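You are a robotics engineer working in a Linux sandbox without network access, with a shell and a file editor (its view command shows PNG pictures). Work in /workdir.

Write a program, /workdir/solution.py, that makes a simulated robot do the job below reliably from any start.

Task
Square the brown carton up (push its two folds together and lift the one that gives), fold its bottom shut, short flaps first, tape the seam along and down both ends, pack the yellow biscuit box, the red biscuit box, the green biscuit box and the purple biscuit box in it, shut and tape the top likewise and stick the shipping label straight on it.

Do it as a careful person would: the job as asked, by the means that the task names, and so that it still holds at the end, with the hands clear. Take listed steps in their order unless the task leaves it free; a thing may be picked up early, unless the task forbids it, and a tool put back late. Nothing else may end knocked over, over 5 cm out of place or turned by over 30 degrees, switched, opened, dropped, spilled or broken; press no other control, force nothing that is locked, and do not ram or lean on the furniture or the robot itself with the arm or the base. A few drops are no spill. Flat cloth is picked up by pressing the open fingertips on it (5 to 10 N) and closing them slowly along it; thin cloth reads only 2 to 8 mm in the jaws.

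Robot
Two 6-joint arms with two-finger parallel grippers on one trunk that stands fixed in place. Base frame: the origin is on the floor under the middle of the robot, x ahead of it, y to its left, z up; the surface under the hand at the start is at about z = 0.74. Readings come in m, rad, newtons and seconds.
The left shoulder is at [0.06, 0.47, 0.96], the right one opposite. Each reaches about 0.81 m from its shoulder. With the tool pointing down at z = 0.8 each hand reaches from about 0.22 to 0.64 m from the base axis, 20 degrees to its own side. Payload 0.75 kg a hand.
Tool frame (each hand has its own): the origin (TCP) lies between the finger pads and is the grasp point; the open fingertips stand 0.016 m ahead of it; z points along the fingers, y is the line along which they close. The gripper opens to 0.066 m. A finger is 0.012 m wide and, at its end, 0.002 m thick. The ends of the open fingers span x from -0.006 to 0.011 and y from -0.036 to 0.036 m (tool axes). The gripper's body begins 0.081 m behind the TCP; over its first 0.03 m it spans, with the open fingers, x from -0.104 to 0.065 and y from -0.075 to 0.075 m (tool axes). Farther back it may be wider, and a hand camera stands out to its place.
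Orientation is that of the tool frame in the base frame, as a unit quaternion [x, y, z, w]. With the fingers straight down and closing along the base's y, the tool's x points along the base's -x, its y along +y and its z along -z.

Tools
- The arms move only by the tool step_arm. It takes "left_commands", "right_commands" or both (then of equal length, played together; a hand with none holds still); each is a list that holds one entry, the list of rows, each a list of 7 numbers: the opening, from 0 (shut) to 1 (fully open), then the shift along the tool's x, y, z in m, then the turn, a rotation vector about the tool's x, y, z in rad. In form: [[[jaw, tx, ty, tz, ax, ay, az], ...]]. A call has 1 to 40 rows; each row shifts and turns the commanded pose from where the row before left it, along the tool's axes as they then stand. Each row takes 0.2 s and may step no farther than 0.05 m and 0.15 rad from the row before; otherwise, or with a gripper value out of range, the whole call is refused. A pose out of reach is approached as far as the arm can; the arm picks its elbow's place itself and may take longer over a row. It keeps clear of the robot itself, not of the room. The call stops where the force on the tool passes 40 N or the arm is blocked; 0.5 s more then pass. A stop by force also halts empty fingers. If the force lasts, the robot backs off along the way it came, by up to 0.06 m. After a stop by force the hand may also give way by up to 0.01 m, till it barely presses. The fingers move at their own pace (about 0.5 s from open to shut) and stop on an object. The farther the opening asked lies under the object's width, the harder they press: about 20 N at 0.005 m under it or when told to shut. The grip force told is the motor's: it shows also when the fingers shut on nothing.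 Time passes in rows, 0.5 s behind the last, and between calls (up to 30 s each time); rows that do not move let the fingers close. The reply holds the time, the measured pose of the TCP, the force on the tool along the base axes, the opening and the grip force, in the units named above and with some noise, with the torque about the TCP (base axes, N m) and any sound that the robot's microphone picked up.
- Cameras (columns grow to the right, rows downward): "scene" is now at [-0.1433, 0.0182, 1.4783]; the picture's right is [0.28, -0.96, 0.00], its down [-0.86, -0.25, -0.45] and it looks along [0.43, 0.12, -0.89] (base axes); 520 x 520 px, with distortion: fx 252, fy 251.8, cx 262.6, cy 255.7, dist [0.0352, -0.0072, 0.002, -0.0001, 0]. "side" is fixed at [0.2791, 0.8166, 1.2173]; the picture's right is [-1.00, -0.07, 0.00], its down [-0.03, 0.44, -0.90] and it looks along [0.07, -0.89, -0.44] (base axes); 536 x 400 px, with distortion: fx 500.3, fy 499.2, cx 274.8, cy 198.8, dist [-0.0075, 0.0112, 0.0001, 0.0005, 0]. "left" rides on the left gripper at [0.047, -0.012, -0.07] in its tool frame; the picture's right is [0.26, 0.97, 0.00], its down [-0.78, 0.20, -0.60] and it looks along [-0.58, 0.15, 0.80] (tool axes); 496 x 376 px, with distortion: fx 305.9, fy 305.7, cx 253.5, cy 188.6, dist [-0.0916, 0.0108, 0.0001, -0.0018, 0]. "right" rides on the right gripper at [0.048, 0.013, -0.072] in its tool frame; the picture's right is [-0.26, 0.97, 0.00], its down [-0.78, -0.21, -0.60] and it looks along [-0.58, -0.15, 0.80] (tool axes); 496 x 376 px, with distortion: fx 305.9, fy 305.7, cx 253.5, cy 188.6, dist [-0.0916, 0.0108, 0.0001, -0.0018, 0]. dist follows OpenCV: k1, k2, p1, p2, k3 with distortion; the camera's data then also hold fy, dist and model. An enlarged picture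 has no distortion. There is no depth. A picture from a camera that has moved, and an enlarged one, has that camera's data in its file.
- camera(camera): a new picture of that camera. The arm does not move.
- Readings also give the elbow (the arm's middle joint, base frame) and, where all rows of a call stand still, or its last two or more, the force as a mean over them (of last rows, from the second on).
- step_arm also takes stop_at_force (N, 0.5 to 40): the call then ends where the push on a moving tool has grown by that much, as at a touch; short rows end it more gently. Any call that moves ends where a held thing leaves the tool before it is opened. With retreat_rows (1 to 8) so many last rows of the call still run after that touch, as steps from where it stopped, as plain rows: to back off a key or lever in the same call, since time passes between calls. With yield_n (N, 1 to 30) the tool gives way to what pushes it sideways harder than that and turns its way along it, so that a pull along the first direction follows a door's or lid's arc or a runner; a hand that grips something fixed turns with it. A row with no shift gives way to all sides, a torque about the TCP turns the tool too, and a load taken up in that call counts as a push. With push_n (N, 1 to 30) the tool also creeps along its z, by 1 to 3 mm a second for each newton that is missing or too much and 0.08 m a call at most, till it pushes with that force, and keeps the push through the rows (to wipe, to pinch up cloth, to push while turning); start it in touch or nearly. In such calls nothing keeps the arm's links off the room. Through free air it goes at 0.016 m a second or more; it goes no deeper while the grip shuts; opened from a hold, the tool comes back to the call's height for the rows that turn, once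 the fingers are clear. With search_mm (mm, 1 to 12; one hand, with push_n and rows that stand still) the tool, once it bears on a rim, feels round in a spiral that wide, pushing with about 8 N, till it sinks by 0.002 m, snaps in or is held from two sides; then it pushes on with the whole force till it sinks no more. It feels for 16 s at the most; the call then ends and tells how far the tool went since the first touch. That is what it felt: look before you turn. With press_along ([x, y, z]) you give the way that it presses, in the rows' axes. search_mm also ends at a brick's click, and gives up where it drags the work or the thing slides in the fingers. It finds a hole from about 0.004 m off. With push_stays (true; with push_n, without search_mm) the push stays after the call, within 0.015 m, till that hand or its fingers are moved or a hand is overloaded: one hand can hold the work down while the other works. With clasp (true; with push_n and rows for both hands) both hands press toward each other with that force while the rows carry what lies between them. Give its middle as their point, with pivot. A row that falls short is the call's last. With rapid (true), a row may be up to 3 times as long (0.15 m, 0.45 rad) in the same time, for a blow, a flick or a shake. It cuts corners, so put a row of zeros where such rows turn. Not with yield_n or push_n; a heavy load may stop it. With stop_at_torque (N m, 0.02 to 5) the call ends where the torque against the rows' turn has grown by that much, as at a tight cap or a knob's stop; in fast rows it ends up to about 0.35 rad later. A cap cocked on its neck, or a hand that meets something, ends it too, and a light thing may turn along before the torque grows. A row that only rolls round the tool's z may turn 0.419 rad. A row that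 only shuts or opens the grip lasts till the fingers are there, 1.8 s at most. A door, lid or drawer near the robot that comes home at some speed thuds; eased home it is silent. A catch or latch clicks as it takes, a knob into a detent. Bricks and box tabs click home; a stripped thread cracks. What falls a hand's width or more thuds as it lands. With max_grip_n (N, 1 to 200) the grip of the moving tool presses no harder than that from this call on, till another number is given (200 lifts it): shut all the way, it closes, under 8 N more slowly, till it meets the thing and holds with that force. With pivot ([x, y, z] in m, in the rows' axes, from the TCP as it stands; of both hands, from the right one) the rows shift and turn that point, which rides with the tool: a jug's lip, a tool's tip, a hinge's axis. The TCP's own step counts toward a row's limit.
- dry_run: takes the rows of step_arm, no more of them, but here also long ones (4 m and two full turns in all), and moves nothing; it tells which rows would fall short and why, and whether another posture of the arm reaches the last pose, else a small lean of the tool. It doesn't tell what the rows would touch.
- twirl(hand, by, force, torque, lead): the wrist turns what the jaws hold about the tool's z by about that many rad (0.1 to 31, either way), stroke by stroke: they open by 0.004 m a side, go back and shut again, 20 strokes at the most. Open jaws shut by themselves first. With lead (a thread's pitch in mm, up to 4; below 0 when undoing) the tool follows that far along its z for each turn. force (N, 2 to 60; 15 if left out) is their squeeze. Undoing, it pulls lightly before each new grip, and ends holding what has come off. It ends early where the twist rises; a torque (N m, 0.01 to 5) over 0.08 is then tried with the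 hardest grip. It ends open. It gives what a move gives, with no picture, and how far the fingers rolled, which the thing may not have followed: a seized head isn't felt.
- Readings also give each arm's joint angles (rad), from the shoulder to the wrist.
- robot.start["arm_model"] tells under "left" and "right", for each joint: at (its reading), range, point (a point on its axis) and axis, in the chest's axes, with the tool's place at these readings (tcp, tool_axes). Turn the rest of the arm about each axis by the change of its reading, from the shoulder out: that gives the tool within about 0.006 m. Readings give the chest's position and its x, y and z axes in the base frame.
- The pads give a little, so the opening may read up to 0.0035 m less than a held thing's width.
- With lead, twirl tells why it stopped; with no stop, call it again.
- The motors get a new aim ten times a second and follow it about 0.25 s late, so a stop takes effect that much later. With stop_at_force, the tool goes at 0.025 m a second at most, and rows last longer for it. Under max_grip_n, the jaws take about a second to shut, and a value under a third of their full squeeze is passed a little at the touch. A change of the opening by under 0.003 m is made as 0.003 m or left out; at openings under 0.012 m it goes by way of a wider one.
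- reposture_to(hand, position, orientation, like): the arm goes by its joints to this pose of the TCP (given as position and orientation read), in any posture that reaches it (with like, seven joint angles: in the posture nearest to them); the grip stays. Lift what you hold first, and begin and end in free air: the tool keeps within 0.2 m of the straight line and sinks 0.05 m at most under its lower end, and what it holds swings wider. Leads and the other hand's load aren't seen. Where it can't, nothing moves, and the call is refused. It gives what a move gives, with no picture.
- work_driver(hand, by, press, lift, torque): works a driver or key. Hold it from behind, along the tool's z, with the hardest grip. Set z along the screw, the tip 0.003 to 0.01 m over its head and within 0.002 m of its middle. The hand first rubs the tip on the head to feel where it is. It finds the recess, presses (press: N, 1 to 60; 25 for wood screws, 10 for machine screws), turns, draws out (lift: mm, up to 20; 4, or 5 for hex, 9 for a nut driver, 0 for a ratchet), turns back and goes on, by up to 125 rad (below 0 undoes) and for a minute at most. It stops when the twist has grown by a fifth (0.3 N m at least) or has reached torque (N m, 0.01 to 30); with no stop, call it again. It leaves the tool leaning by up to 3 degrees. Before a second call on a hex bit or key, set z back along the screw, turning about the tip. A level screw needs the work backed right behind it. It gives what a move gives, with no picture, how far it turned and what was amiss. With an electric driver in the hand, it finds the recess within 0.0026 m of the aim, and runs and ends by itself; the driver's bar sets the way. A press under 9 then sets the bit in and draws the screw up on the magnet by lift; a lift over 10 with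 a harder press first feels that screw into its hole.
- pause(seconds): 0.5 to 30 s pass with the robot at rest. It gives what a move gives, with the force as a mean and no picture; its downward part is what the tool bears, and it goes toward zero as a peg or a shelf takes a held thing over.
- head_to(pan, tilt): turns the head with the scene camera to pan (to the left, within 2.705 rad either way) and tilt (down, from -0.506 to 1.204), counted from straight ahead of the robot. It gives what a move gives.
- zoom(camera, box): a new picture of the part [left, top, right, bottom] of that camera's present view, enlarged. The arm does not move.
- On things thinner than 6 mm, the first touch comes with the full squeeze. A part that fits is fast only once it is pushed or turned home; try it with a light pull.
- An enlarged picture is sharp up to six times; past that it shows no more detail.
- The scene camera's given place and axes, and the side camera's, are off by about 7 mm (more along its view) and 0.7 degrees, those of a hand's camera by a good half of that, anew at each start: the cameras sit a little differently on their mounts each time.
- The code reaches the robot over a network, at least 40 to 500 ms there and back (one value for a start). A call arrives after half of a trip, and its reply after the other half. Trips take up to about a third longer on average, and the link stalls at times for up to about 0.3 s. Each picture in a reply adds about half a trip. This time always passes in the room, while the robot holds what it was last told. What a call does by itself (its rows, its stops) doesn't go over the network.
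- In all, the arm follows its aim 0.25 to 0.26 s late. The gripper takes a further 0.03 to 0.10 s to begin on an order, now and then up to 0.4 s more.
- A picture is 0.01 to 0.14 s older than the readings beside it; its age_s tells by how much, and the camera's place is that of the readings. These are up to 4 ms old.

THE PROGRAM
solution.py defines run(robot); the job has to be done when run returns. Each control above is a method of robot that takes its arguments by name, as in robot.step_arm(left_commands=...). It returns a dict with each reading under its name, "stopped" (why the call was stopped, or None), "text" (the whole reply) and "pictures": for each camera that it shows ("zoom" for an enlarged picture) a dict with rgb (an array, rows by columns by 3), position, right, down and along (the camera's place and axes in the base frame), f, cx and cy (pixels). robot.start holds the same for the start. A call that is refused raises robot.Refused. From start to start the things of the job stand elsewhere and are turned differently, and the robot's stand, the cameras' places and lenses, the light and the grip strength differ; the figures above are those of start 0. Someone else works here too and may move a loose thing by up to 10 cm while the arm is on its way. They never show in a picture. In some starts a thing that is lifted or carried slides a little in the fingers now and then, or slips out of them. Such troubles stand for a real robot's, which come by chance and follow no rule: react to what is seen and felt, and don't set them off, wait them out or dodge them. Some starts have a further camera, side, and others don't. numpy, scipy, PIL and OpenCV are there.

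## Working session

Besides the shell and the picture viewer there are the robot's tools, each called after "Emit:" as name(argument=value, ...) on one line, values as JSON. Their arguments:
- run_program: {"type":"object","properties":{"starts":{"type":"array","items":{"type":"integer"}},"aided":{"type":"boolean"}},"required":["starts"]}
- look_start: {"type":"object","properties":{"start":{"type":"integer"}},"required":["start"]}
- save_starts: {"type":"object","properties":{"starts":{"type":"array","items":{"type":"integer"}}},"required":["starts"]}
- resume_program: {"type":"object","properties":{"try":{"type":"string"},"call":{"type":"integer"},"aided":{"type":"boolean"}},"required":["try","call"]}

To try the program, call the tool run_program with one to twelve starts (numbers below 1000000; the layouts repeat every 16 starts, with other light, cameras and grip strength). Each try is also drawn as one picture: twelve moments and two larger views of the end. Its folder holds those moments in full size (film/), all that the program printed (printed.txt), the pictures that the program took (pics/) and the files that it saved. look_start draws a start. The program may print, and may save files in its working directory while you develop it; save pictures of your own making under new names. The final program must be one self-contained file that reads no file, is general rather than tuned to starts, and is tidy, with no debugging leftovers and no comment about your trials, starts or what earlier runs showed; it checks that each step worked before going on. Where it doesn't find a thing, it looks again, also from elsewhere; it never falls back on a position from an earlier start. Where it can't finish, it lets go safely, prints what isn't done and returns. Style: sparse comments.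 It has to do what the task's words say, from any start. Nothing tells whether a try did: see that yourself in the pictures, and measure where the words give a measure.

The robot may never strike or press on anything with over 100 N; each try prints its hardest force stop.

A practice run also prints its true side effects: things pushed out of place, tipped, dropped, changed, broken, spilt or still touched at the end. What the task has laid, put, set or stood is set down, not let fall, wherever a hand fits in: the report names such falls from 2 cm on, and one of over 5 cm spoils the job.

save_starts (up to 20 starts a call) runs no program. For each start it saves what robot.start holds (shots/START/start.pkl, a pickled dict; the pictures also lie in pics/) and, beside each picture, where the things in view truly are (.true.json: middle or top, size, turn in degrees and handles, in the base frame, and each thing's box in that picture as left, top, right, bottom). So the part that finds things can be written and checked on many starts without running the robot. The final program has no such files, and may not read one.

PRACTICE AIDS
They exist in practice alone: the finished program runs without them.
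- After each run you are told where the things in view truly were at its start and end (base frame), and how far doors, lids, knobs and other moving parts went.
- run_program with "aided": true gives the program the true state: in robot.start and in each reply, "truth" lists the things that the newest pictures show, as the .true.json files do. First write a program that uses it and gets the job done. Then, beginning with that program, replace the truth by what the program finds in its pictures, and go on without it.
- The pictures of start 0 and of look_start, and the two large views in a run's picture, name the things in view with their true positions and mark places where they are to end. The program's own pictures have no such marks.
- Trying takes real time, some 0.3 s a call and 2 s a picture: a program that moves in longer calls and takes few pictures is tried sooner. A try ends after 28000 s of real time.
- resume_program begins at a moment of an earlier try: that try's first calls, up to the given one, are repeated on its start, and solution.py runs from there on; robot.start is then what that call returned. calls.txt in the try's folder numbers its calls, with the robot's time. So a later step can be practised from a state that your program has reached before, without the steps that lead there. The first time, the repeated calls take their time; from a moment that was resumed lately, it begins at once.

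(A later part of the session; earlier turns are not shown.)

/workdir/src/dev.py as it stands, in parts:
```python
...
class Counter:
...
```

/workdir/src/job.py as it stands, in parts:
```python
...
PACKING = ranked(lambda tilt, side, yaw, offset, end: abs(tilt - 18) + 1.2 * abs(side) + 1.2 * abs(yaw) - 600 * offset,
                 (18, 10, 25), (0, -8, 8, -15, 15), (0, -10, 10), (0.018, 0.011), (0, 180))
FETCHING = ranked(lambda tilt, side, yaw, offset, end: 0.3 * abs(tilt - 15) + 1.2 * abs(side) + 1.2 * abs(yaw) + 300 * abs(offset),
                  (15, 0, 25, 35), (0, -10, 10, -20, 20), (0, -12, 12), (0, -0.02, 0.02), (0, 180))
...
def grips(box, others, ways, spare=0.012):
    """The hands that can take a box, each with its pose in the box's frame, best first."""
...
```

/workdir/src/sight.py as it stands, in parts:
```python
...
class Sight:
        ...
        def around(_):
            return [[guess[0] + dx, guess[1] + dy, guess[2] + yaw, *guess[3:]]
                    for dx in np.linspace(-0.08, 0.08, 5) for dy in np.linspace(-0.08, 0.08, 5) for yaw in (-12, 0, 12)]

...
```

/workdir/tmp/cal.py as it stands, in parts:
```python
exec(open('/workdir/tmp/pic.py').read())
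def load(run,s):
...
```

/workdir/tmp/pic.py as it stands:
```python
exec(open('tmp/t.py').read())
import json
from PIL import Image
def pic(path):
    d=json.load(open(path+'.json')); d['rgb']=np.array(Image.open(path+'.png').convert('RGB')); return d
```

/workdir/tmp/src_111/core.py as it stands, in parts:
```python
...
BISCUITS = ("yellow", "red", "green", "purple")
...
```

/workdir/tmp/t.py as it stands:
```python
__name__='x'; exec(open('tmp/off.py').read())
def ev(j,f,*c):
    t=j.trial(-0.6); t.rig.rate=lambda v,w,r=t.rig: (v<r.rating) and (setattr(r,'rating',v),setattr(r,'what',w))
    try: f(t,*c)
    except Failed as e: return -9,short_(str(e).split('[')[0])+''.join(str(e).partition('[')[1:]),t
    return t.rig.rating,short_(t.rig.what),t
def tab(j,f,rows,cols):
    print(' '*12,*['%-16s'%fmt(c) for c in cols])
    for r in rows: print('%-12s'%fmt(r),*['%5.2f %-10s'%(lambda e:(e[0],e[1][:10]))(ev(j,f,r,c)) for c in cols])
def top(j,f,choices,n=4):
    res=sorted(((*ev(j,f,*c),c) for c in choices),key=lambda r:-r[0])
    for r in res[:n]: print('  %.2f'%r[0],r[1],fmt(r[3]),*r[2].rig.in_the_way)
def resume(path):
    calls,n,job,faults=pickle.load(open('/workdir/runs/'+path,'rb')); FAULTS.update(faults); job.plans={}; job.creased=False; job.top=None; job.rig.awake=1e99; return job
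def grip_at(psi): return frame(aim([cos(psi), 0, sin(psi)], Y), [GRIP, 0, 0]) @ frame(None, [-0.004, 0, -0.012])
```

```bash
cd /workdir; sed -n '1,/    def press_shut/p' src/job.py; sed -n '/    def slide/,/    def peel/p' src/job.py
```

```text
NOSE = np.array([0.243, 0, -0.029])
GRIP, SWING = 0.011, 41
UPSIDE_DOWN, RIGHT_WAY_UP = TABLE + WALL + FLAP, TABLE + WALL + 0.0015
GUN_WEIGHT = 3.6 * Z
# The end walls' angle, the tilt that keeps the left one off the hand, and the squeeze that the creases need.
SQUARING = ((6, 0, 8), (7.5, 0, 20), (13, 0, 19), (20, 0, 13), (30, 0, 12), (45, 0, 11), (60, 0, 9),
            (75, 3, 8), (90, 8, 7), (105, 15, 6.5), (120, 25, 6), (137, 36, 6.5))
# Ways to take a box: tilt, side tilt, yaw, offset along it and which end is which.
PACKING = ranked(lambda tilt, side, yaw, offset, end: abs(tilt - 18) + 1.2 * abs(side) + 1.2 * abs(yaw) - 600 * offset,
                 (18, 10, 25), (0, -8, 8, -15, 15), (0, -10, 10), (0.018, 0.011), (0, 180))
FETCHING = ranked(lambda tilt, side, yaw, offset, end: 0.3 * abs(tilt - 15) + 1.2 * abs(side) + 1.2 * abs(yaw) + 300 * abs(offset),
                  (15, 0, 25, 35), (0, -10, 10, -20, 20), (0, -12, 12), (0, -0.02, 0.02), (0, 180))


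def leaning(outward, forward=0.0):
    """Fingers down and closing along y, the wrist leant to the left and toward the robot."""
    return turn(Y, -forward) @ turn(X, -outward) @ DOWN


def inward(s, pitch):
    """Fingers pointing in from the left (s = 1) or right end, closing across, the camera block on top."""
    return aim([0, -s * cos(pitch), -sin(pitch)], -s * X)


def upright(R):
    return R if R[2, 0] < 0 else R @ turn(Z, 180)


def gun_grip(swing):
    """The tool in the frame of the gun, which has swung by this much from the fingers' line."""
    return frame(aim([cos(swing), 0, sin(swing)], Y), [GRIP, 0, 0]) @ frame(None, [-0.004, 0, -0.012])


def carrying(lean):
    return frame(turn(Z, 25) @ leaning(0, lean), [0.34, -0.43, 1.13])


def gun_at(C, H, y, z, lean, x=0.0):
    """The hand with grip H on the gun whose roller is at (x, y, z), leaning further where the arm would be at full stretch."""
    for lean in range(lean, lean - 12, -2):
        G = np.column_stack([[0, -sin(lean), -cos(lean)], [0, cos(lean), -sin(lean)], X])
        T = C @ frame(G, np.array([x, y, z]) - G @ ROLLER) @ H
        if np.linalg.norm(at(T, -WRIST * Z) - SHOULDER["right"]) < 0.598:
            break
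    return T


def body(C, flaps=0.0):
    """The standing carton as a block, with this much of its flaps above C."""
    return part(C, [0, 0, (TABLE - C[2, 3] + flaps) / 2], [2 * WIDE + 0.006, 2 * LONG + 0.006, C[2, 3] - TABLE + flaps])


def squeeze(T, force):
    """Both hands' push toward each other along the y of T."""
    return {hand: -s * force * T[:3, 1] for hand, s in SIGNS}


def above_end(C):
    return lambda s, up, tilt: C @ tip_at([0.005, s * (LONG + 0.0015), up], leaning(0, tilt))


def pincer(pitch, yaw, depth):
    """Fingertips at the origin, closing up and down."""
    R = turn(Z, yaw) @ aim([cos(pitch), 0, -sin(pitch)], Z)
    return tip_at(depth * unit(R[:, 2] * [1, 1, 0]), R)


def dabber(L, x, z):
    return L @ tip_at([x, 0, z], upright(aim([-cos(60), 0, -sin(60)], Y)))


def hold(grip):
    """A box in the tool's frame once it has lined up with the pads."""
    B = inv(grip)
    return frame(aim(B[:3, 2] * [1, 0, 1], np.sign(B[1, 1]) * Y), B[:3, 3] * [1, 0, 1])


def descent(T):
    """The way down to a box, from higher up if it lies on another."""
    return [shifted(T, 0.07 * Z - 0.02 * T[:3, 2] if T[2, 3] < TABLE + 0.06 else 0.14 * Z), shifted(T, 0.025 * Z), T]


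def has_room(hand, T, others, spare=0.012):
    return (max(map(slack, postures(hand, T)), default=-1) > 0.04 and gap(hand_points(T, 1), others) > 0.004
            and gap(at(T, BODY), others) > spare and best_posture(hand, descent(T))[0] > 0.04)


def grips(box, others, ways, spare=0.012):
    """The hands that can take a box, each with its pose in the box's frame, best first."""
    hands = sorted(HANDS, key=lambda h: np.linalg.norm(box.T[:3, 3] - SHOULDER[h]))
    for tilt, side, yaw, offset, end in ways:
        depth = 0.0135 + 0.0002 * abs(side)
        grip = frame(turn(Z, end)) @ tip_at([offset, 0, box.half[2] - depth], turn(Z, yaw) @ turn(X, side) @ leaning(0, tilt))
        yield from ((hand, grip) for hand in hands if has_room(hand, box.T @ grip, others, spare))


class Moves:
    """The hands' movements; with a rehearsal for a rig, they are only thought through."""

    def __init__(self, rig, sight):
        self.rig, self.sight, self.grip, self.notch, self.plans = rig, sight, gun_grip(SWING), 0.0005, {}

    def trial(self, floor):
        trial = copy.copy(self)
        trial.rig = Rehearsal(self.rig, floor)
        trial.sight = Foresight(trial.rig, self.sight)
        return trial

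    def rating(self, step, choice, floor=0.0):
        """How much room a step leaves, less something for each box in its way; no lower than floor."""
        trial = self.trial(floor)
        try:
            step(trial, *choice)
        except Failed:
            return floor
        return trial.rig.rating - 0.1 * len(trial.rig.in_the_way)

    def choose(self, step, choices):
        """The choice with the best rating, and that rating; early ones are preferred."""
        best, merit, handicap = None, self.rig.floor, 0.0
        for choice in choices:
            handicap += 0.006 * (merit > 0.2)
            if merit + handicap >= 0.9:
                break
            value = self.rating(step, choice, merit + handicap) - handicap
            if value > merit + 1e-6:
                best, merit = choice, value
        self.note(f"rated {step.__name__} {merit:.2f}", best)
        if best is None:
            raise Failed("the hands have no room for it")
        return best, merit

    def plan(self, step, choices):
        """Choose, but keep to an earlier plan as long as it holds."""
        key = step.__qualname__, len(choices)
        choice, promise = self.plans.get(key, (None, 0))
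        least = max(0.4, promise - 0.15, self.rig.floor)
        if not (choice and any(all(map(np.allclose, choice, c)) for c in choices) and self.rating(step, choice, least) > least):
            self.plans[key] = self.choose(step, choices)
        return self.plans[key][0]

    def perform(self, step, choices):
        return step(self, *self.choose(step, choices)[0])

    def both(self, pose, *steps, **options):
        """Play pose(s, *step) with the left hand (s = 1) and the right."""
        return self.rig.move(*[[pose(s, *np.atleast_1d(step)) for step in steps] for _, s in SIGNS], **options)

    def enter_both(self, pose, *steps):
        for hand, s in SIGNS:
            self.rig.enter(hand, [pose(s, *np.atleast_1d(step)) for step in steps])

    def jaws(self, width, rest=1):
        self.rig.move(jaw={h: width for h in HANDS}, rest=rest)

    def pinch_both(self):
        self.jaws(0, rest=2)
        self.note("pinched")
        for hand in HANDS:
            self.rig.check_grip(hand, "flap", 0.001, 0.005)

    def note(self, *what):
        pass

    def lift_off(self, hand):
        self.rig.go(hand, push=np.zeros(3))
        self.rig.go(hand, shifted(self.rig.goal(hand), 0.04 * Z), speed=0.1)

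    def drag(self, F, goal, x, bulge):
        """Press two fingertips on the flat carton and slide it to goal."""
        rig, offset = self.rig, {1: 0 * Z, -1: 0 * Z}

        def carton(share):
            return shifted(blend(F, goal, share), bulge * sin(180 * share) * Y)

        def finger(s, share, up=0.0):
            T = carton(share)
            return tip_at(at(T, [x, 0.095 * s - 0.017, 0.007 + up]) + offset[s], T[:3, :3] @ leaning(6 * s, 6))

        for share in (1, 0.7, 0.4):
            rig.fits(part(carton(share), [0, -WIDE, 0.005], [0.227, 0.325, 0.01]))
        self.jaws(0, rest=0)
        self.enter_both(finger, (0, 0.07), 0, 0.5, 1, (1, 0.07))
        self.both(finger, (0, 0.018), speed=0.08, rest=1)
        rig.settle(*HANDS, within=0.002)
        self.sight.confirm("carton")
        self.both(finger, (0, 0.006), speed=0.03, rest=1)
        rig.feel(*HANDS)
        offset = {s: (rig.tip(hand)[2] - TABLE - 0.007) * Z for hand, s in SIGNS}
        self.both(finger, 0, speed=0.015, push=dict.fromkeys(HANDS, -7 * Z), rest=1)
        wanted = {s: at(finger(s, 1), TIP * Z) - rig.lag(hand) for hand, s in SIGNS}
        self.both(finger, 0.25, 0.5, 0.75, 1, speed=0.05, spin=0.25, rest=1)
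        for _ in range(3):
            short = {s: (wanted[s] - rig.tip(hand)) * [1, 1, 0] for hand, s in SIGNS}
            self.note("short", 1000 * short[1][:2], 1000 * short[-1][:2], 1000 * offset[1][2], 1000 * offset[-1][2])
            if max(map(np.linalg.norm, short.values())) < 0.0015:
                break
            offset = {s: offset[s] + np.clip(short[s], -0.008, 0.008) for s in short}
            self.both(finger, 1, speed=0.03, rest=1)
        offset = {s: offset[s] * Z for s in offset}
        self.both(finger, (1, 0.015), speed=0.05, push=dict.fromkeys(HANDS, 0 * Z))
        self.both(finger, (1, 0.07))

    def square(self, F, start, travel, x, forward):
        """Push the two folds together, lift the right one and take the end walls well past upright; it moves right by travel."""
        rig, table, shut = self.rig, {1: 0.0, -1: 0.0}, start < 10

        def fold(s, angle, tilt=0.0, back=0.0, up=0.0, roll=0.0):
            y, z = s * back - LONG - travel * (cos(start) - cos(min(angle, 90))), table[s] + up + 0.003
            if s > 0:
                R = leaning(max(34, angle - tilt - 45), forward) @ turn(Z, roll)
                return F @ tip_at([x, y + 2 * LONG * cos(tilt), z + 2 * LONG * sin(tilt) - (0.003 if angle < 30 else 0.0015)], R, -0.0015)
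            return F @ tip_at([0, y - 2 * WIDE * cos(angle - tilt), z + 2 * WIDE * sin(angle - tilt) + self.notch], leaning(-max(14, tilt + 8)), -0.033)

        def tips():
            return np.array([at(inv(F) @ rig.pose(hand), [0, side, TIP]) for hand, side in zip(HANDS, (-0.0015, -0.033))])

        def diagonal(angle):
            return 2 * np.array([0, LONG + WIDE * cos(angle), -WIDE * sin(angle)])

        def press(angle, tilt, force):
            """Returns by how much the fingertips are nearer to each other than the folds should be."""
            along, down = F[:3, :3] @ turn(X, tilt) @ unit(diagonal(angle)), Z * (tilt > 0)
            self.both(fold, (angle, tilt), speed=0.05, push={"left": -force * along - down - 3 * Z * (angle < 30), "right": force * along - down})
            if angle in (30, 75, 137): self.note(f"{angle}")
            return np.linalg.norm(diagonal(angle)) - np.linalg.norm(np.subtract(*tips()))

        def withdraw(*way):
            self.both(fold, *way, speed=0.04, push=squeeze(F, 0))
            self.both(fold, (way[-1][0], 0, 0.04, 0.05), speed=0.1)
            rig.park()

        rig.move(jaw={"left": 0, "right": 1})
        self.enter_both(fold, (start, 0, 0.012, 0.1), (start, 0, 0.012))
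        self.both(fold, (start, 0, 0.012, 0.018), speed=0.08, rest=1)
        rig.settle(*HANDS, within=0.002)
        self.sight.confirm("carton")
        if shut:
            rig.move(fold(1, 0, 0, 0.012, 0.008), fold(-1, 0, 0, 0.012, 0.003), speed=0.03, rest=1)
            rig.feel(*HANDS)
            table = dict(zip(table, tips()[:, 2]))
            self.note("felt", 1000 * tips()[:, 2])
        self.both(fold, (start, 0, 0.01), speed=0.015, push={"left": -3 * Z * shut, "right": 0 * Z}, rest=1)
        rig.settle(*HANDS[shut:], within=0.0007)
        play = press(start, 0, 5)
        for stage in [stage for stage in SQUARING if stage[0] > start + 1]:
            ahead = press(*stage) - play
            self.note("ahead", stage[0], 1000 * ahead)
            if shut and 30 <= stage[0] <= 60 and not -0.55 * (0.334 - np.linalg.norm(diagonal(stage[0]))) < ahead < 0.015:
                self.notch = np.clip(self.notch - 0.0013 * np.sign(ahead), -0.002, 0.002)
                press(start, 0, 3)
                withdraw((start, 0, 0.015, 0.002))
                raise Failed("the carton did not open")
        rig.pause(6)
        for stage in ((120, 21, 4), (105, 11, 2), (90, 3, 0)):
            press(*stage)
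        rig.fits(part(F, [0, -travel * cos(start), 0.07], [0.227, 0.21, 0.14]))
        # A corner of a leaning fingertip can wedge in the crease; rolling the hand twists it out.
        roll = min(1.5 * forward, 30)
        withdraw((88, 0, 0.002, 0.002, roll), (82, 0, 0.006, 0.002, roll), (78, 0, 0.03, 0.002))
        return F @ frame(None, [0, -travel * cos(start), 0])

    def stand(self, K, C, pitch=41):
        """Take the lying carton by the short flaps at its near end and stand it with that end up."""
        rig = self.rig
        end = C @ frame(np.column_stack([Y, X, -Z]), [0, 0, -WALL / 2])
        R = aim([0, -cos(pitch), sin(pitch)], X)
        R = R if R[1, 0] < 0 else R @ turn(Z, 180)

        def carton(share, up):
            T = blend(K, end, share)
            if up:
                T[2, 3] = TABLE + up + (end[2, 3] - TABLE) * sin(90 * share) + 0.07 * cos(90 * share) + 0.02 * sin(180 * share)
            return T

        def pinch(s, share, back=0.0, up=0.0):
            return carton(share, up) @ tip_at(np.array([s * (LONG + 0.0015), 0.0022 * (pitch - 36), -0.094]) - back * R[:, 2], R)

        way = [(v, 0, 0.012) for v in np.linspace(0, 1, 12)] + [(1,)]
        self.jaws(0.7, rest=0)
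        self.enter_both(pinch, (0, 0.06, 0.07), (0, 0.042), (0,), *way)
        self.sight.confirm("carton")
        self.both(pinch, (0, 0.042), rest=1)
        rig.settle(*HANDS, within=0.002)
        self.both(pinch, (0,), speed=0.06, rest=1)
        self.pinch_both()
        for share in np.linspace(0, 1, 6):
            rig.fits(part(carton(share, 0.012), [0, 0, (end[2, 3] - TABLE - 0.1135) / 2], [0.206, 0.14, end[2, 3] - TABLE + 0.1135]))
        self.both(pinch, *way[:-1], speed=0.1)
        self.both(pinch, (1,), speed=0.03, rest=1)
        self.jaws(0.6, rest=2)
        self.both(above_end(C), (0.07, -35), (0.11, -10), speed=0.12)
        rig.park()

    def flare(self, C, start):
        """While the left hand holds the carton down, bend its far flap outward to make room for packing."""
        rig = self.rig

        def pinch(angle, back=0.0):
            R = upright(inward(-1, 45))
            return C @ frame(turn(Y, angle), [WIDE, 0, 0]) @ tip_at(np.array([0.0015, -0.035, 0.05]) - back * R[:, 2], R)

        bend = [pinch(a) for a in np.linspace(start, 75, 7)]
        grasp = [above_end(C)(1, up, tilt) for up, tilt in ((0.11, -20), (0.048, -20))]
        rig.move(jaw={"left": 0.6, "right": 0.5})
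        rig.enter("left", grasp)
        rig.enter("right", [pinch(start, 0.05)] + bend + [pinch(40, 0.05)])
        rig.settle(*HANDS, within=0.002)
        self.sight.confirm("carton")
        rig.move(grasp[1], bend[0], speed=0.06, rest=1)
        self.pinch_both()
        rig.fits(part(C, [0.03, 0, 0.03], [0.2, 0.206, 0.07]))
        rig.move(push={"left": -10 * Z})
        rig.go("right", bend, spin=0.4, rest=1)
        self.note("bent")
        rig.pause(15)
        rig.go("right", [pinch(55), pinch(40)], spin=0.4, rest=1)
        rig.move(jaw={"left": 0.6, "right": 0.4}, push={"left": 0 * Z}, rest=2)
        rig.move(grasp[0], pinch(40, 0.05), speed=0.1)
        rig.park()

    def short_flaps(self, C):
        """Fold both short flaps far in and hold them until their creases have set; returns whether both went all the way."""
        def finger(s, angle, r=0.046, up=0.0):
            p = [0.013, s * (LONG + 0.0015 - r * sin(angle)), r * cos(angle) - 0.0035 + up]
            return C @ tip_at(p, leaning(s * np.interp(angle, (30, 80, 100, 140), (12.5, 17, 17, 12.5)), 8))

        self.jaws(0, rest=0)
        self.enter_both(finger, (-30, 0.06, 0.06), (-30, 0.06), (90,), (146,))
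        self.sight.confirm("carton")
        self.both(finger, (-30, 0.06), rest=1)
        self.rig.settle(*HANDS, within=0.002)
        self.both(finger, (0, 0.054), 30, 55, 80, 100, 120, 140, 150, speed=0.08, rest=1)
        self.note("short over")
        self.rig.pause(30)
        self.rig.pause(20)
        free = all(self.rig.lag(hand)[2] > -0.024 for hand in HANDS)
        self.both(finger, 120, 100, 80, 55, (55, 0.05, 0.07), speed=0.1)
        return free

    def long_flaps(self, C, bent, middle, goal, far=86, rest=45):
        """Pinch the long flaps at opposite ends, slide the carton to middle, bend them to far and slide it on to goal."""
        def carton(share):
            return blend(C, middle, share) if share <= 1 else blend(middle, goal, share - 1)

        def pinch(s, angle, share=1.0, back=0.0, up=0.0):
            R = upright(inward(s, 31.5))
            angle = max(angle, bent[s])
            T = shifted(carton(share), up * Z) @ frame(turn(Y, s * angle), [-s * WIDE, 0, 0])
            return T @ tip_at(np.array([-s * 0.0015, s * 0.08, 0.045]) - back * R[:, 2], R)

        start = min(bent.values())
        slide = [(0, v, 0, 0.004) for v in np.linspace(0, 1, 5)] + [0]
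        bend = list(np.linspace(0, far, 9))
        ease = list(np.linspace(far, rest, 4))
        onward = [(rest, v, 0, 0.003) for v in np.linspace(1, 2, 5)] * (middle is not goal) + [(rest, 2)]
        self.jaws(0.6, rest=0)
        self.enter_both(pinch, (start, 0, 0.06, 0.04), (start, 0, 0.05), (start, 0), (start / 2, 0), *slide, *bend, *ease, *onward, (rest, 2, 0.05))
        self.sight.confirm("carton")
        self.both(pinch, (start, 0, 0.05), rest=1)
        self.rig.settle(*HANDS, within=0.002)
        self.both(pinch, (start, 0), speed=0.08, rest=1)
        self.pinch_both()
        self.both(pinch, (start / 2, 0), (0, 0), spin=0.4)
        for share in (0.5, 1, 1.5, 2):
            self.rig.fits(body(carton(share), 0.05))
        self.both(pinch, *slide, speed=0.08, spin=0.3, rest=1)
        self.note("slid")
        self.both(pinch, *bend, spin=0.4, rest=1)
        self.note("bent")
        self.rig.pause(25)
        self.both(pinch, *ease, spin=0.4, rest=1)
        self.both(pinch, *onward, speed=0.08, spin=0.3, rest=1)
        self.jaws(0.4)
        self.both(pinch, (rest, 2, 0.05), (rest, 2, 0.06, 0.05), speed=0.1)

    def press_shut(self, C, pitch=35, yaw=0):
    def slide(self, C, goal):
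        """Clasp the end walls between the open fingertips and slide the carton to goal."""
        def clasp(s, share, back=0.0, up=0.0):
            return blend(C, goal, share) @ tip_at([0.018, s * (LONG + 0.002 + back), up - 0.016], upright(inward(s, 9)))

        self.jaws(0.9, rest=0)
        self.enter_both(clasp, (0, 0.03, 0.08), (0, 0.02), 0, 0.5, 1, (1, 0.03, 0.06))
        self.sight.confirm("carton")
        self.both(clasp, (0, 0.02), speed=0.1, rest=1)
        self.rig.settle(*HANDS, within=0.002)
        self.both(clasp, 0, speed=0.04, push=squeeze(C, 10), rest=1)
        for share in (0.5, 1):
            self.rig.fits(body(blend(C, goal, share)))
        self.both(clasp, 0.25, 0.5, 0.75, 1, speed=0.08, spin=0.3, push=squeeze(goal, 10), rest=1)
        self.both(clasp, (1, 0.02), speed=0.05, push=squeeze(goal, 0))
        self.both(clasp, (1, 0.04, 0.03))

    def lay_down(self, C, x, pitch, spare):
        """Clasp the end walls between three fingertips and tip the carton onto its far wall, its middle at x and spare above the table."""
        def carton(share, up=0.0):
            z = TABLE + up + (WIDE + 0.0035) * sin(90 * share) + (WALL / 2 + FLAP) * cos(90 * share)
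            return flat(C[0, 3] + share * (x - C[0, 3]), C[1, 3], z, yaw_of(C)) @ frame(turn(Y, 90 * share))

        def clasp(s, share, back=0.0, up=0.0):
            B = carton(share, up)
            R = C[:3, :3] @ turn(Y, 0 if s > 0 else 90 * share - 45) @ upright(inward(s, pitch))
            return tip_at(at(B, [-0.054 if s > 0 else -0.041, s * (LONG + 0.002 + back), 0.005]), R)

        roll = [(v, 0, min(0.008, 0.04 * v, spare + 0.04 * (1 - v))) for v in np.linspace(0, 1, 11)]
        self.rig.move(jaw={"left": 0, "right": 0.75})
        self.enter_both(clasp, (0, 0.03, 0.06), (0, 0.02), *roll, (1, 0.03, 0.06))
        self.sight.confirm("carton")
        self.both(clasp, (0, 0.02), speed=0.1, rest=1)
        self.rig.settle(*HANDS, within=0.002)
        self.both(clasp, 0, speed=0.04, push=squeeze(C, 11), rest=1)
        self.note("clasped")
        for share in (0.3, 0.6, 1):
            self.rig.fits(part(carton(share), [0, 0, -FLAP / 2], [0.14, 0.206, WALL + FLAP]))
        self.both(clasp, *roll[1:], speed=0.08, spin=0.4, rest=1)
        self.note("rolled")
        self.both(clasp, (1, 0.02, spare), speed=0.05, push=squeeze(C, 0))
        self.both(clasp, (1, 0.04, 0.08))

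    def pick(self, name, hand, grip):
        rig, box = self.rig, self.rig.room[name]
        way = descent(box.T @ grip)
        self.rig.park(OTHER[hand])
        rig.go(hand, jaw=1.0)
        rig.enter(hand, way)
        self.sight.confirm(name, 0.012)
        rig.place(**{hand: way[1]}, speed=0.1)
        box = self.sight.between_fingers(hand, box)
        way = descent(box.T @ grip)
        del rig.room[name], self.sight.seen[name]
        rig.go(hand, way[1:], speed=0.05, rest=1)
        rig.go(hand, jaw=0, rest=1)
        self.note(f"gripped {name}")
        rig.check_grip(hand, f"{name} box", 2 * box.half[1] - 0.006, 2 * box.half[1] + 0.004)
        rig.load[hand], self.taken_at = [Block(hold(grip), 2 * box.half, name)], box.T @ inv(hold(grip))
        rig.go(hand, way[::-1], speed=0.1)

    def put_down(self, hand, T):
        """Set the held box down with the hand at T."""
        rig, (box,) = self.rig, self.rig.load[hand]
        way = descent(shifted(T, 0.002 * Z))
        rig.enter(hand, way)
        rig.settle(hand, within=0.002)
        rig.check_grip(hand, f"{box.colour} box", 0.025, 0.055)
        rig.go(hand, way, speed=0.08, rest=1)
        rig.go(hand, jaw=1.0, rest=1)
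        rig.load[hand] = []
        rig.go(hand, way[::-1], speed=0.1)

    def put_in(self, hand, C, ys, floor, lean):
        """Lower the held box at the first of ys, slide it through the others and let go."""
        rig, (box,) = self.rig, self.rig.load[hand]

        def held(y, up=0.0):
            R = C[:3, :3] @ turn(Z, 60 * y) @ turn(X, 400 * y) @ leaning(0, lean)
            P = box.points() @ R.T
            middle = at(C, [0.017, y, 0]) - (R @ box.T[:3, 3] @ C[:3, 0]) * C[:3, 0] - TIP * (R[:, 2] @ C[:3, 1]) * C[:3, 1]
            return frame(R, [*middle[:2], TABLE + floor + 0.003 + up - P[:, 2].min()])

        def shaft(y):
            inner = np.clip(y, -0.03, 0.03)
            return [held(inner, 0.18 - floor), held(inner, 0.06), held(y, 0.02), held(y)]

        way = shaft(ys[0]) + [held(y) for y in ys[1:]]
        rig.enter(hand, way)
        rig.settle(hand, within=0.002)
        rig.check_grip(hand, f"{box.colour} box", 0.025, 0.055)
        if floor > 0.02:
            rig.place(**{hand: way[:3]}, speed=0.08)
        rig.go(hand, way[2 * (floor > 0.02):], speed=0.08, rest=1)
        self.note("down")
        rig.go(hand, jaw=(2 * box.half[1] + 0.0107) / 0.066, rest=1)
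        rig.load[hand] = []
        rig.go(hand, shaft(ys[-1])[::-1], speed=0.1)

    def peel(self, L, pitch, yaw):
```

```bash
cd /workdir; python3 - <<'E'
import ast,re,collections
s=open('solution.py').read(); t=ast.parse(s)
words=collections.Counter(re.findall(r"[A-Za-z_]\w*",s))
for n in ast.walk(t):
    if isinstance(n,(ast.FunctionDef,ast.ClassDef)) and words[n.name]<2: print('unused',n.name)
    if isinstance(n,ast.Name) and isinstance(n.ctx,ast.Store) and words[n.id]<2: print('unused name',n.id)
    if isinstance(n,ast.alias) and words[n.asname or n.name]<2: print('import',n.name)
    if isinstance(n,ast.FunctionDef):
        loads={m.id for m in ast.walk(n) if isinstance(m,ast.Name) and isinstance(m.ctx,ast.Load)}
        st={m.id for m in ast.walk(n) if isinstance(m,ast.Name) and isinstance(m.ctx,ast.Store)}-loads-{'_'}
        ar={a.arg for a in n.args.args}-loads-{'self','_'}
        if st or ar: print(n.name,st,ar)
print(max(map(len,s.split('\n'))), sum(len(l)>140 for l in s.split('\n')))
E
sed -n '/^class Block/q;p' src/room.py | head -40; grep -n "^$" -c solution.py; grep -n "\.what\|, what)" solution.py | head
```

```text
unused run
rate set() {'what', 'value'}
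play set() {'pushes'}
pause set() {'seconds'}
check_grip set() {'what', 'most', 'least', 'hand'}
held_gun set() {'swings', 'grip'}
between_fingers set() {'hand'}
whiteness set() {'length', 'width', 'T'}
has_become set() {'parts'}
untaped set() {'C'}
confirm set() {'name', 'within'}
184 19


@cache
def grid(lo, hi, step=0.012):
    axes = [np.linspace(a, b, 2 + int((b - a) / step)) for a, b in zip(lo, hi)]
    P = np.stack(np.meshgrid(*axes), -1).reshape(-1, 3)
    return P[(np.isclose(P, lo) | np.isclose(P, hi)).sum(1) >= 1]


def finger_corners(s):
    """Cross-section of the +y finger, shut, at s behind its tip."""
    t = min(s, 0.065)
    return [(x, y, TIP - s) for x in (-0.003 - 0.34 * t, 0.01 + 0.29 * t) for y in (0.087 * t, 0.0015 + 0.36 * t)]


FINGER = np.array([p for s in np.arange(0, 0.091, 0.009) for p in finger_corners(s)])
BODY = np.vstack([grid(*b) for b in (((-0.018, -0.075, -0.101), (0.018, 0.075, -0.076)),
                                     ((0.035, -0.027, -0.097), (0.063, 0.027, -0.072)),
                                     ((-0.112, -0.025, -0.134), (-0.03, 0.025, -0.091)),
                                     ((-0.035, -0.03, -0.23), (0.035, 0.03, -0.101)))])


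def hand_points(T, jaw, fingers=True):
    side = FINGER + [0, 0.033 * jaw, 0]
    return at(T, np.vstack([BODY, side, side * [1, -1, 1]]) if fingers else BODY)


413
370:    def rate(self, value, what):
572:    def rate(self, value, what):
```

```bash
cd /workdir; grep -n "hand_points(" solution.py | cut -c1-150; awk 'length>140 {print FILENAME": "length": "$0}' src/{core,room,eye,sight,job,plan}.py | grep -v "note("
```

```text
349:        shape = np.vstack([hand_points(frame(), max(arm.jaw, self.opening(hand) / 0.066)), *(b.points() for b in self.load[hand])])
437:def hand_points(T, jaw, fingers=True):
609:        self.clear(hand_points(arm.goal, arm.jaw), f"{hand} hand", 0.012, 0.02 - 0.006 * (arm.goal[2, 3] < 0.85))
1149:                P = hand_points(T, 1)
1305:    return (max(map(slack, postures(hand, T)), default=-1) > 0.04 and gap(hand_points(T, 1), others) > 0.004
1861:        rig.rate(body(self.C, 0.003).gap(hand_points(pinch(7), 0)) / 0.005, "left hand and carton")
src/sight.py: 145: STANDS = [Block(frame(None, [-0.01, y, 0.88]), [0.2, 0.2, 0.09]) for y in (-0.52, 0.52)] + [Block(frame(None, [-0.2, 0, 1]), [0.04, 0.04, 0.33])]
src/sight.py: 155:     return [part(G, [0.01, 0, 0], [0.14, 0.024, 0.03]), part(G, ROLL, [0.108, 0.108, 0.058], drum=True), part(G, [0.19, -0.015, 0], [0.114, 0.062, 0.058])]
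src/sight.py: 147:     return [Block(L, LABEL, "white"), part(L, [0.043, 0, -0.038], [0.108, 0.118, 0.074], "dark"), part(L, [-0.016, 0, -0.002], [0.01, 0.1, 0.002])]
src/sight.py: 184:         x, share = fit(views + [self.overview(), View(self.whole, grey=self.grey["scene"])], lambda *p: carried(motion(whole.eye, *p), PLATE), [0] * 6, [0.007] * 3 + [0.7] * 3, STANDS)
src/sight.py: 147:         x, share = fit([view], lambda x, y, yaw: carried(motion(middle, x, y, 0, 0, 0, yaw), parts), [0] * 3, [doubt, doubt, 600 * doubt], screens)
src/sight.py: 142:             opened = [] if F is None else [(F[0, 3], F[1, 3] + dy, yaw_of(F), a) for dy in steps(-0.12, 0.06, 0.03) for a in (20, 40, 60, 80)]
src/sight.py: 147:             rgb = view.sample(view.project(at(C, np.array(line)[:, None] + np.outer([-0.014, -0.007, 0.007, 0.014, -0.05, -0.04, 0.04, 0.05], X))))
src/sight.py: 163:         return moved(*self.find("label", lambda *p: [Block(moved(*p), LABEL, "white")], [0] * 5, (shift, shift, yaw, tilt, tilt), 0.11, lambda _: [[0] * 5], 0.35))
src/sight.py: 149:                 found += [q for q in postures(hand, T) if slack(q) > 0.2 and abs(q[4]) > 0.3 and abs(q[3]) < 1.9 and P[:, 2].min() > LABEL_TOP + 0.03
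src/sight.py: 148:                 x, share = fit([view], lambda *m: carried(inv(motion(T[:3, 3], *m)), things), [0] * 6, spread * np.repeat([0.008, 2.5], 3), screens)
src/job.py: 152:             return F @ tip_at([0, y - 2 * WIDE * cos(angle - tilt), z + 2 * WIDE * sin(angle - tilt) + self.notch], leaning(-max(14, tilt + 8)), -0.033)
src/job.py: 146:             self.both(fold, (angle, tilt), speed=0.05, push={"left": -force * along - down - 3 * Z * (angle < 30), "right": force * along - down})
src/job.py: 148:         self.enter_both(pinch, (start, 0, 0.06, 0.04), (start, 0, 0.05), (start, 0), (start / 2, 0), *slide, *bend, *ease, *onward, (rest, 2, 0.05))
src/job.py: 153:             rig.move(right=gun_at(C, H, y, -0.006, -80, -0.003), push={"right": GUN_WEIGHT + 6 * along, "left": -22 * Z - 4 * along}, speed=0.04, rest=1)
src/plan.py: 159:             job.perform(Job.drag, [(F, goal, x, bulge) for bulge in (0, 0.015, 0.03, -0.015) for x in (0, 0.03, 0.06, 0.09) if at(F, [x, -WIDE, 0])[0] > 0.26])
src/plan.py: 154:             goals = [flat(x, round(F[1, 3], 2) + dy, TABLE, yaw) for x, dy, yaw in product((0.335, 0.32, 0.35, 0.308), steps(-0.06, 0.13, 0.01), (0, -6))]
src/plan.py: 145:         self.perform(press_and_tack, ranked(lambda pitch, yaw: abs(pitch - 32) + 0.5 * abs(yaw), (35, 28, 42, 23), (0, 8, -8, 15, -15, 25, -25)))
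src/plan.py: 155:             job.rig.in_the_way |= {name for name, box in job.rig.room.items() if name in BISCUITS and not any(grips(box, job.around(*BISCUITS), FETCHING))}
src/plan.py: 152: WORK = {"finding the things": Job.prepare, "squaring the carton": Job.square_up, "standing it bottom up": Job.bottom_up, "folding the bottom": Job.fold,
```

```bash
cd /workdir; for s in 48 49 50 51 54 55 56 58 59 61 63; do echo $s $(grep -h "packing\b.*\[\|aside" runs/111_start$s/log.txt | grep -v "##" | sed 's/  packing //; s/  aside/ASIDE/; s/(.*)//' | tr '\n' ';'); done
```

```text
48 ASIDE purple right ;ASIDE red left ;purple right [0.31 0 -0.95];yellow left [-0.31 0 -0.95];green left [-0.42 -0.13 -0.9];red left [-0.31 0 -0.95];red left [0.31 0 -0.95];
49 ASIDE green right ;purple right [0.31 -0.13 -0.94];red right [0.42 0 -0.91];yellow left [-0.17 0 -0.98];green right [0.31 0 -0.95];
50 ASIDE red left ;green right [0.31 0 -0.95];red left [0.31 -0.13 -0.94];yellow right [0.42 0 -0.91];purple right [0.31 0 -0.95];
51 yellow left [0.31 0 -0.95];green right [0.31 0 -0.95];red right [0.42 0 -0.91];purple right [0.31 0 -0.95];
54 yellow left [0.31 0 -0.95];purple right [0.31 0 -0.95];green right [-0.31 -0.13 -0.94];red left [-0.31 0 -0.95];red left [-0.31 0 -0.95];
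55 red right [0.31 0 -0.95];green right [0.31 0 -0.95];yellow right [0.42 0.13 -0.9];purple right [0.31 0 -0.95];
56 ASIDE yellow left ;!! TROUBLE 132 stopped in row 6 : the held thing left the tool; the commanded pose is now the measured one ['make_room', '<genexpr>', 'set_aside', 'pick'];ASIDE yellow left ;yellow left [0.31 0 -0.95];green right [0.31 0 -0.95];red left [0.42 0.07 -0.91];purple right [0.31 0 -0.95];
58 yellow left [0.31 0 -0.95];red left [-0.28 -0.18 -0.94];green right [0.42 -0.13 -0.9];purple right [0.31 0 -0.95];
59 ASIDE purple right ;ASIDE yellow right ;green right [0.31 0 -0.95];red right [-0.31 0 -0.95];red right [-0.31 0 -0.95];yellow right [0.31 -0.13 -0.94];purple right [0.31 0 -0.95];
61 ASIDE yellow left ;green right [-0.31 0 -0.95];red right [0.31 -0.13 -0.94];yellow left [0.17 0.03 -0.98];purple right [-0.31 0 -0.95];
63 ASIDE purple left ;ASIDE yellow left ;purple left [0.31 0 -0.95];yellow left [-0.31 0 -0.95];green right [0.31 -0.13 -0.94];red left [-0.31 0 -0.95];
```

```bash
cd /workdir; python3 - <<'E'
exec(open('/workdir/tmp/pic.py').read())
import glob
for f in sorted(glob.glob('runs/111_*/cp8.pkl')+glob.glob('runs/096_*/cp8.pkl'),key=lambda f:int(f.split('start')[1].split('/')[0])%16):
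    j=resume(f[5:]); out=[]
    for k,name in enumerate(BISCUITS):
        box=j.rig.room[name]; others=j.around(*BISCUITS[:k+1])
        def first(ways,others):
            for i,w in enumerate(ways):
                for hand,g in grips(box,others,[w]): return hand[0]+str(w[:3]).replace(' ','')
        p=first(PACKING,others)
        out.append(p or ('FETCH' if first(FETCHING,others) else 'BLOCKED' if first(PACKING+FETCHING,j.around(*BISCUITS)) else 'CARTON'))
    print(int(f.split('start')[1].split('/')[0])%16,f[5:16],*['%-15s'%o for o in out])
E
```

```text
0 111_start48 l(18,0,0)       l(18,0,0)       l(25,8,0)       r(18,0,0)      
0 096_start32 l(18,0,0)       l(18,0,0)       l(18,8,0)       r(18,0,0)      
1 111_start49 l(10,0,0)       r(25,0,0)       r(18,0,0)       r(18,-8,0)     
1 096_start33 l(10,0,0)       r(25,0,0)       r(18,0,0)       r(18,-8,0)     
2 111_start50 r(25,0,0)       l(18,-8,0)      r(18,0,0)       r(18,0,0)      
2 096_start34 r(25,-8,0)      l(18,-8,0)      r(18,0,0)       r(18,0,0)      
3 111_start51 l(18,0,0)       r(25,0,0)       r(18,0,0)       r(18,0,0)      
4 096_start36 FETCH           r(25,8,10)      r(18,0,0)       r(18,0,0)      
5 096_start37 r(18,0,0)       r(18,0,0)       r(18,0,0)       r(18,0,0)      
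6 111_start54 l(18,0,0)       l(18,0,0)       r(18,8,0)       r(18,0,0)      
6 096_start38 l(18,0,0)       l(18,0,0)       r(18,8,0)       r(18,0,0)      
7 111_start55 r(25,8,0)       r(18,0,0)       r(18,0,0)       r(18,0,0)      
8 111_start56 l(18,0,0)       l(25,0,10)      r(18,0,0)       r(18,0,0)      
9 096_start41 l(18,0,0)       FETCH           r(18,0,0)       r(18,0,0)      
10 111_start58 l(18,0,0)       l(18,8,10)      r(25,-8,0)      r(18,0,0)      
11 111_start59 r(18,-8,0)      r(18,0,0)       r(18,0,0)       r(18,0,0)      
11 096_start43 r(18,0,0)       r(18,0,0)       r(18,0,0)       r(18,0,0)      
12 096_start44 l(18,0,0)       l(18,0,0)       FETCH           r(18,0,0)      
13 111_start61 l(10,0,10)      r(18,-8,0)      r(18,0,0)       r(18,0,0)      
14 096_start46 l(18,0,0)       l(25,0,0)       FETCH           r(25,0,0)      
15 111_start63 l(18,0,0)       l(18,0,0)       r(18,-8,0)      l(18,0,0)      
```

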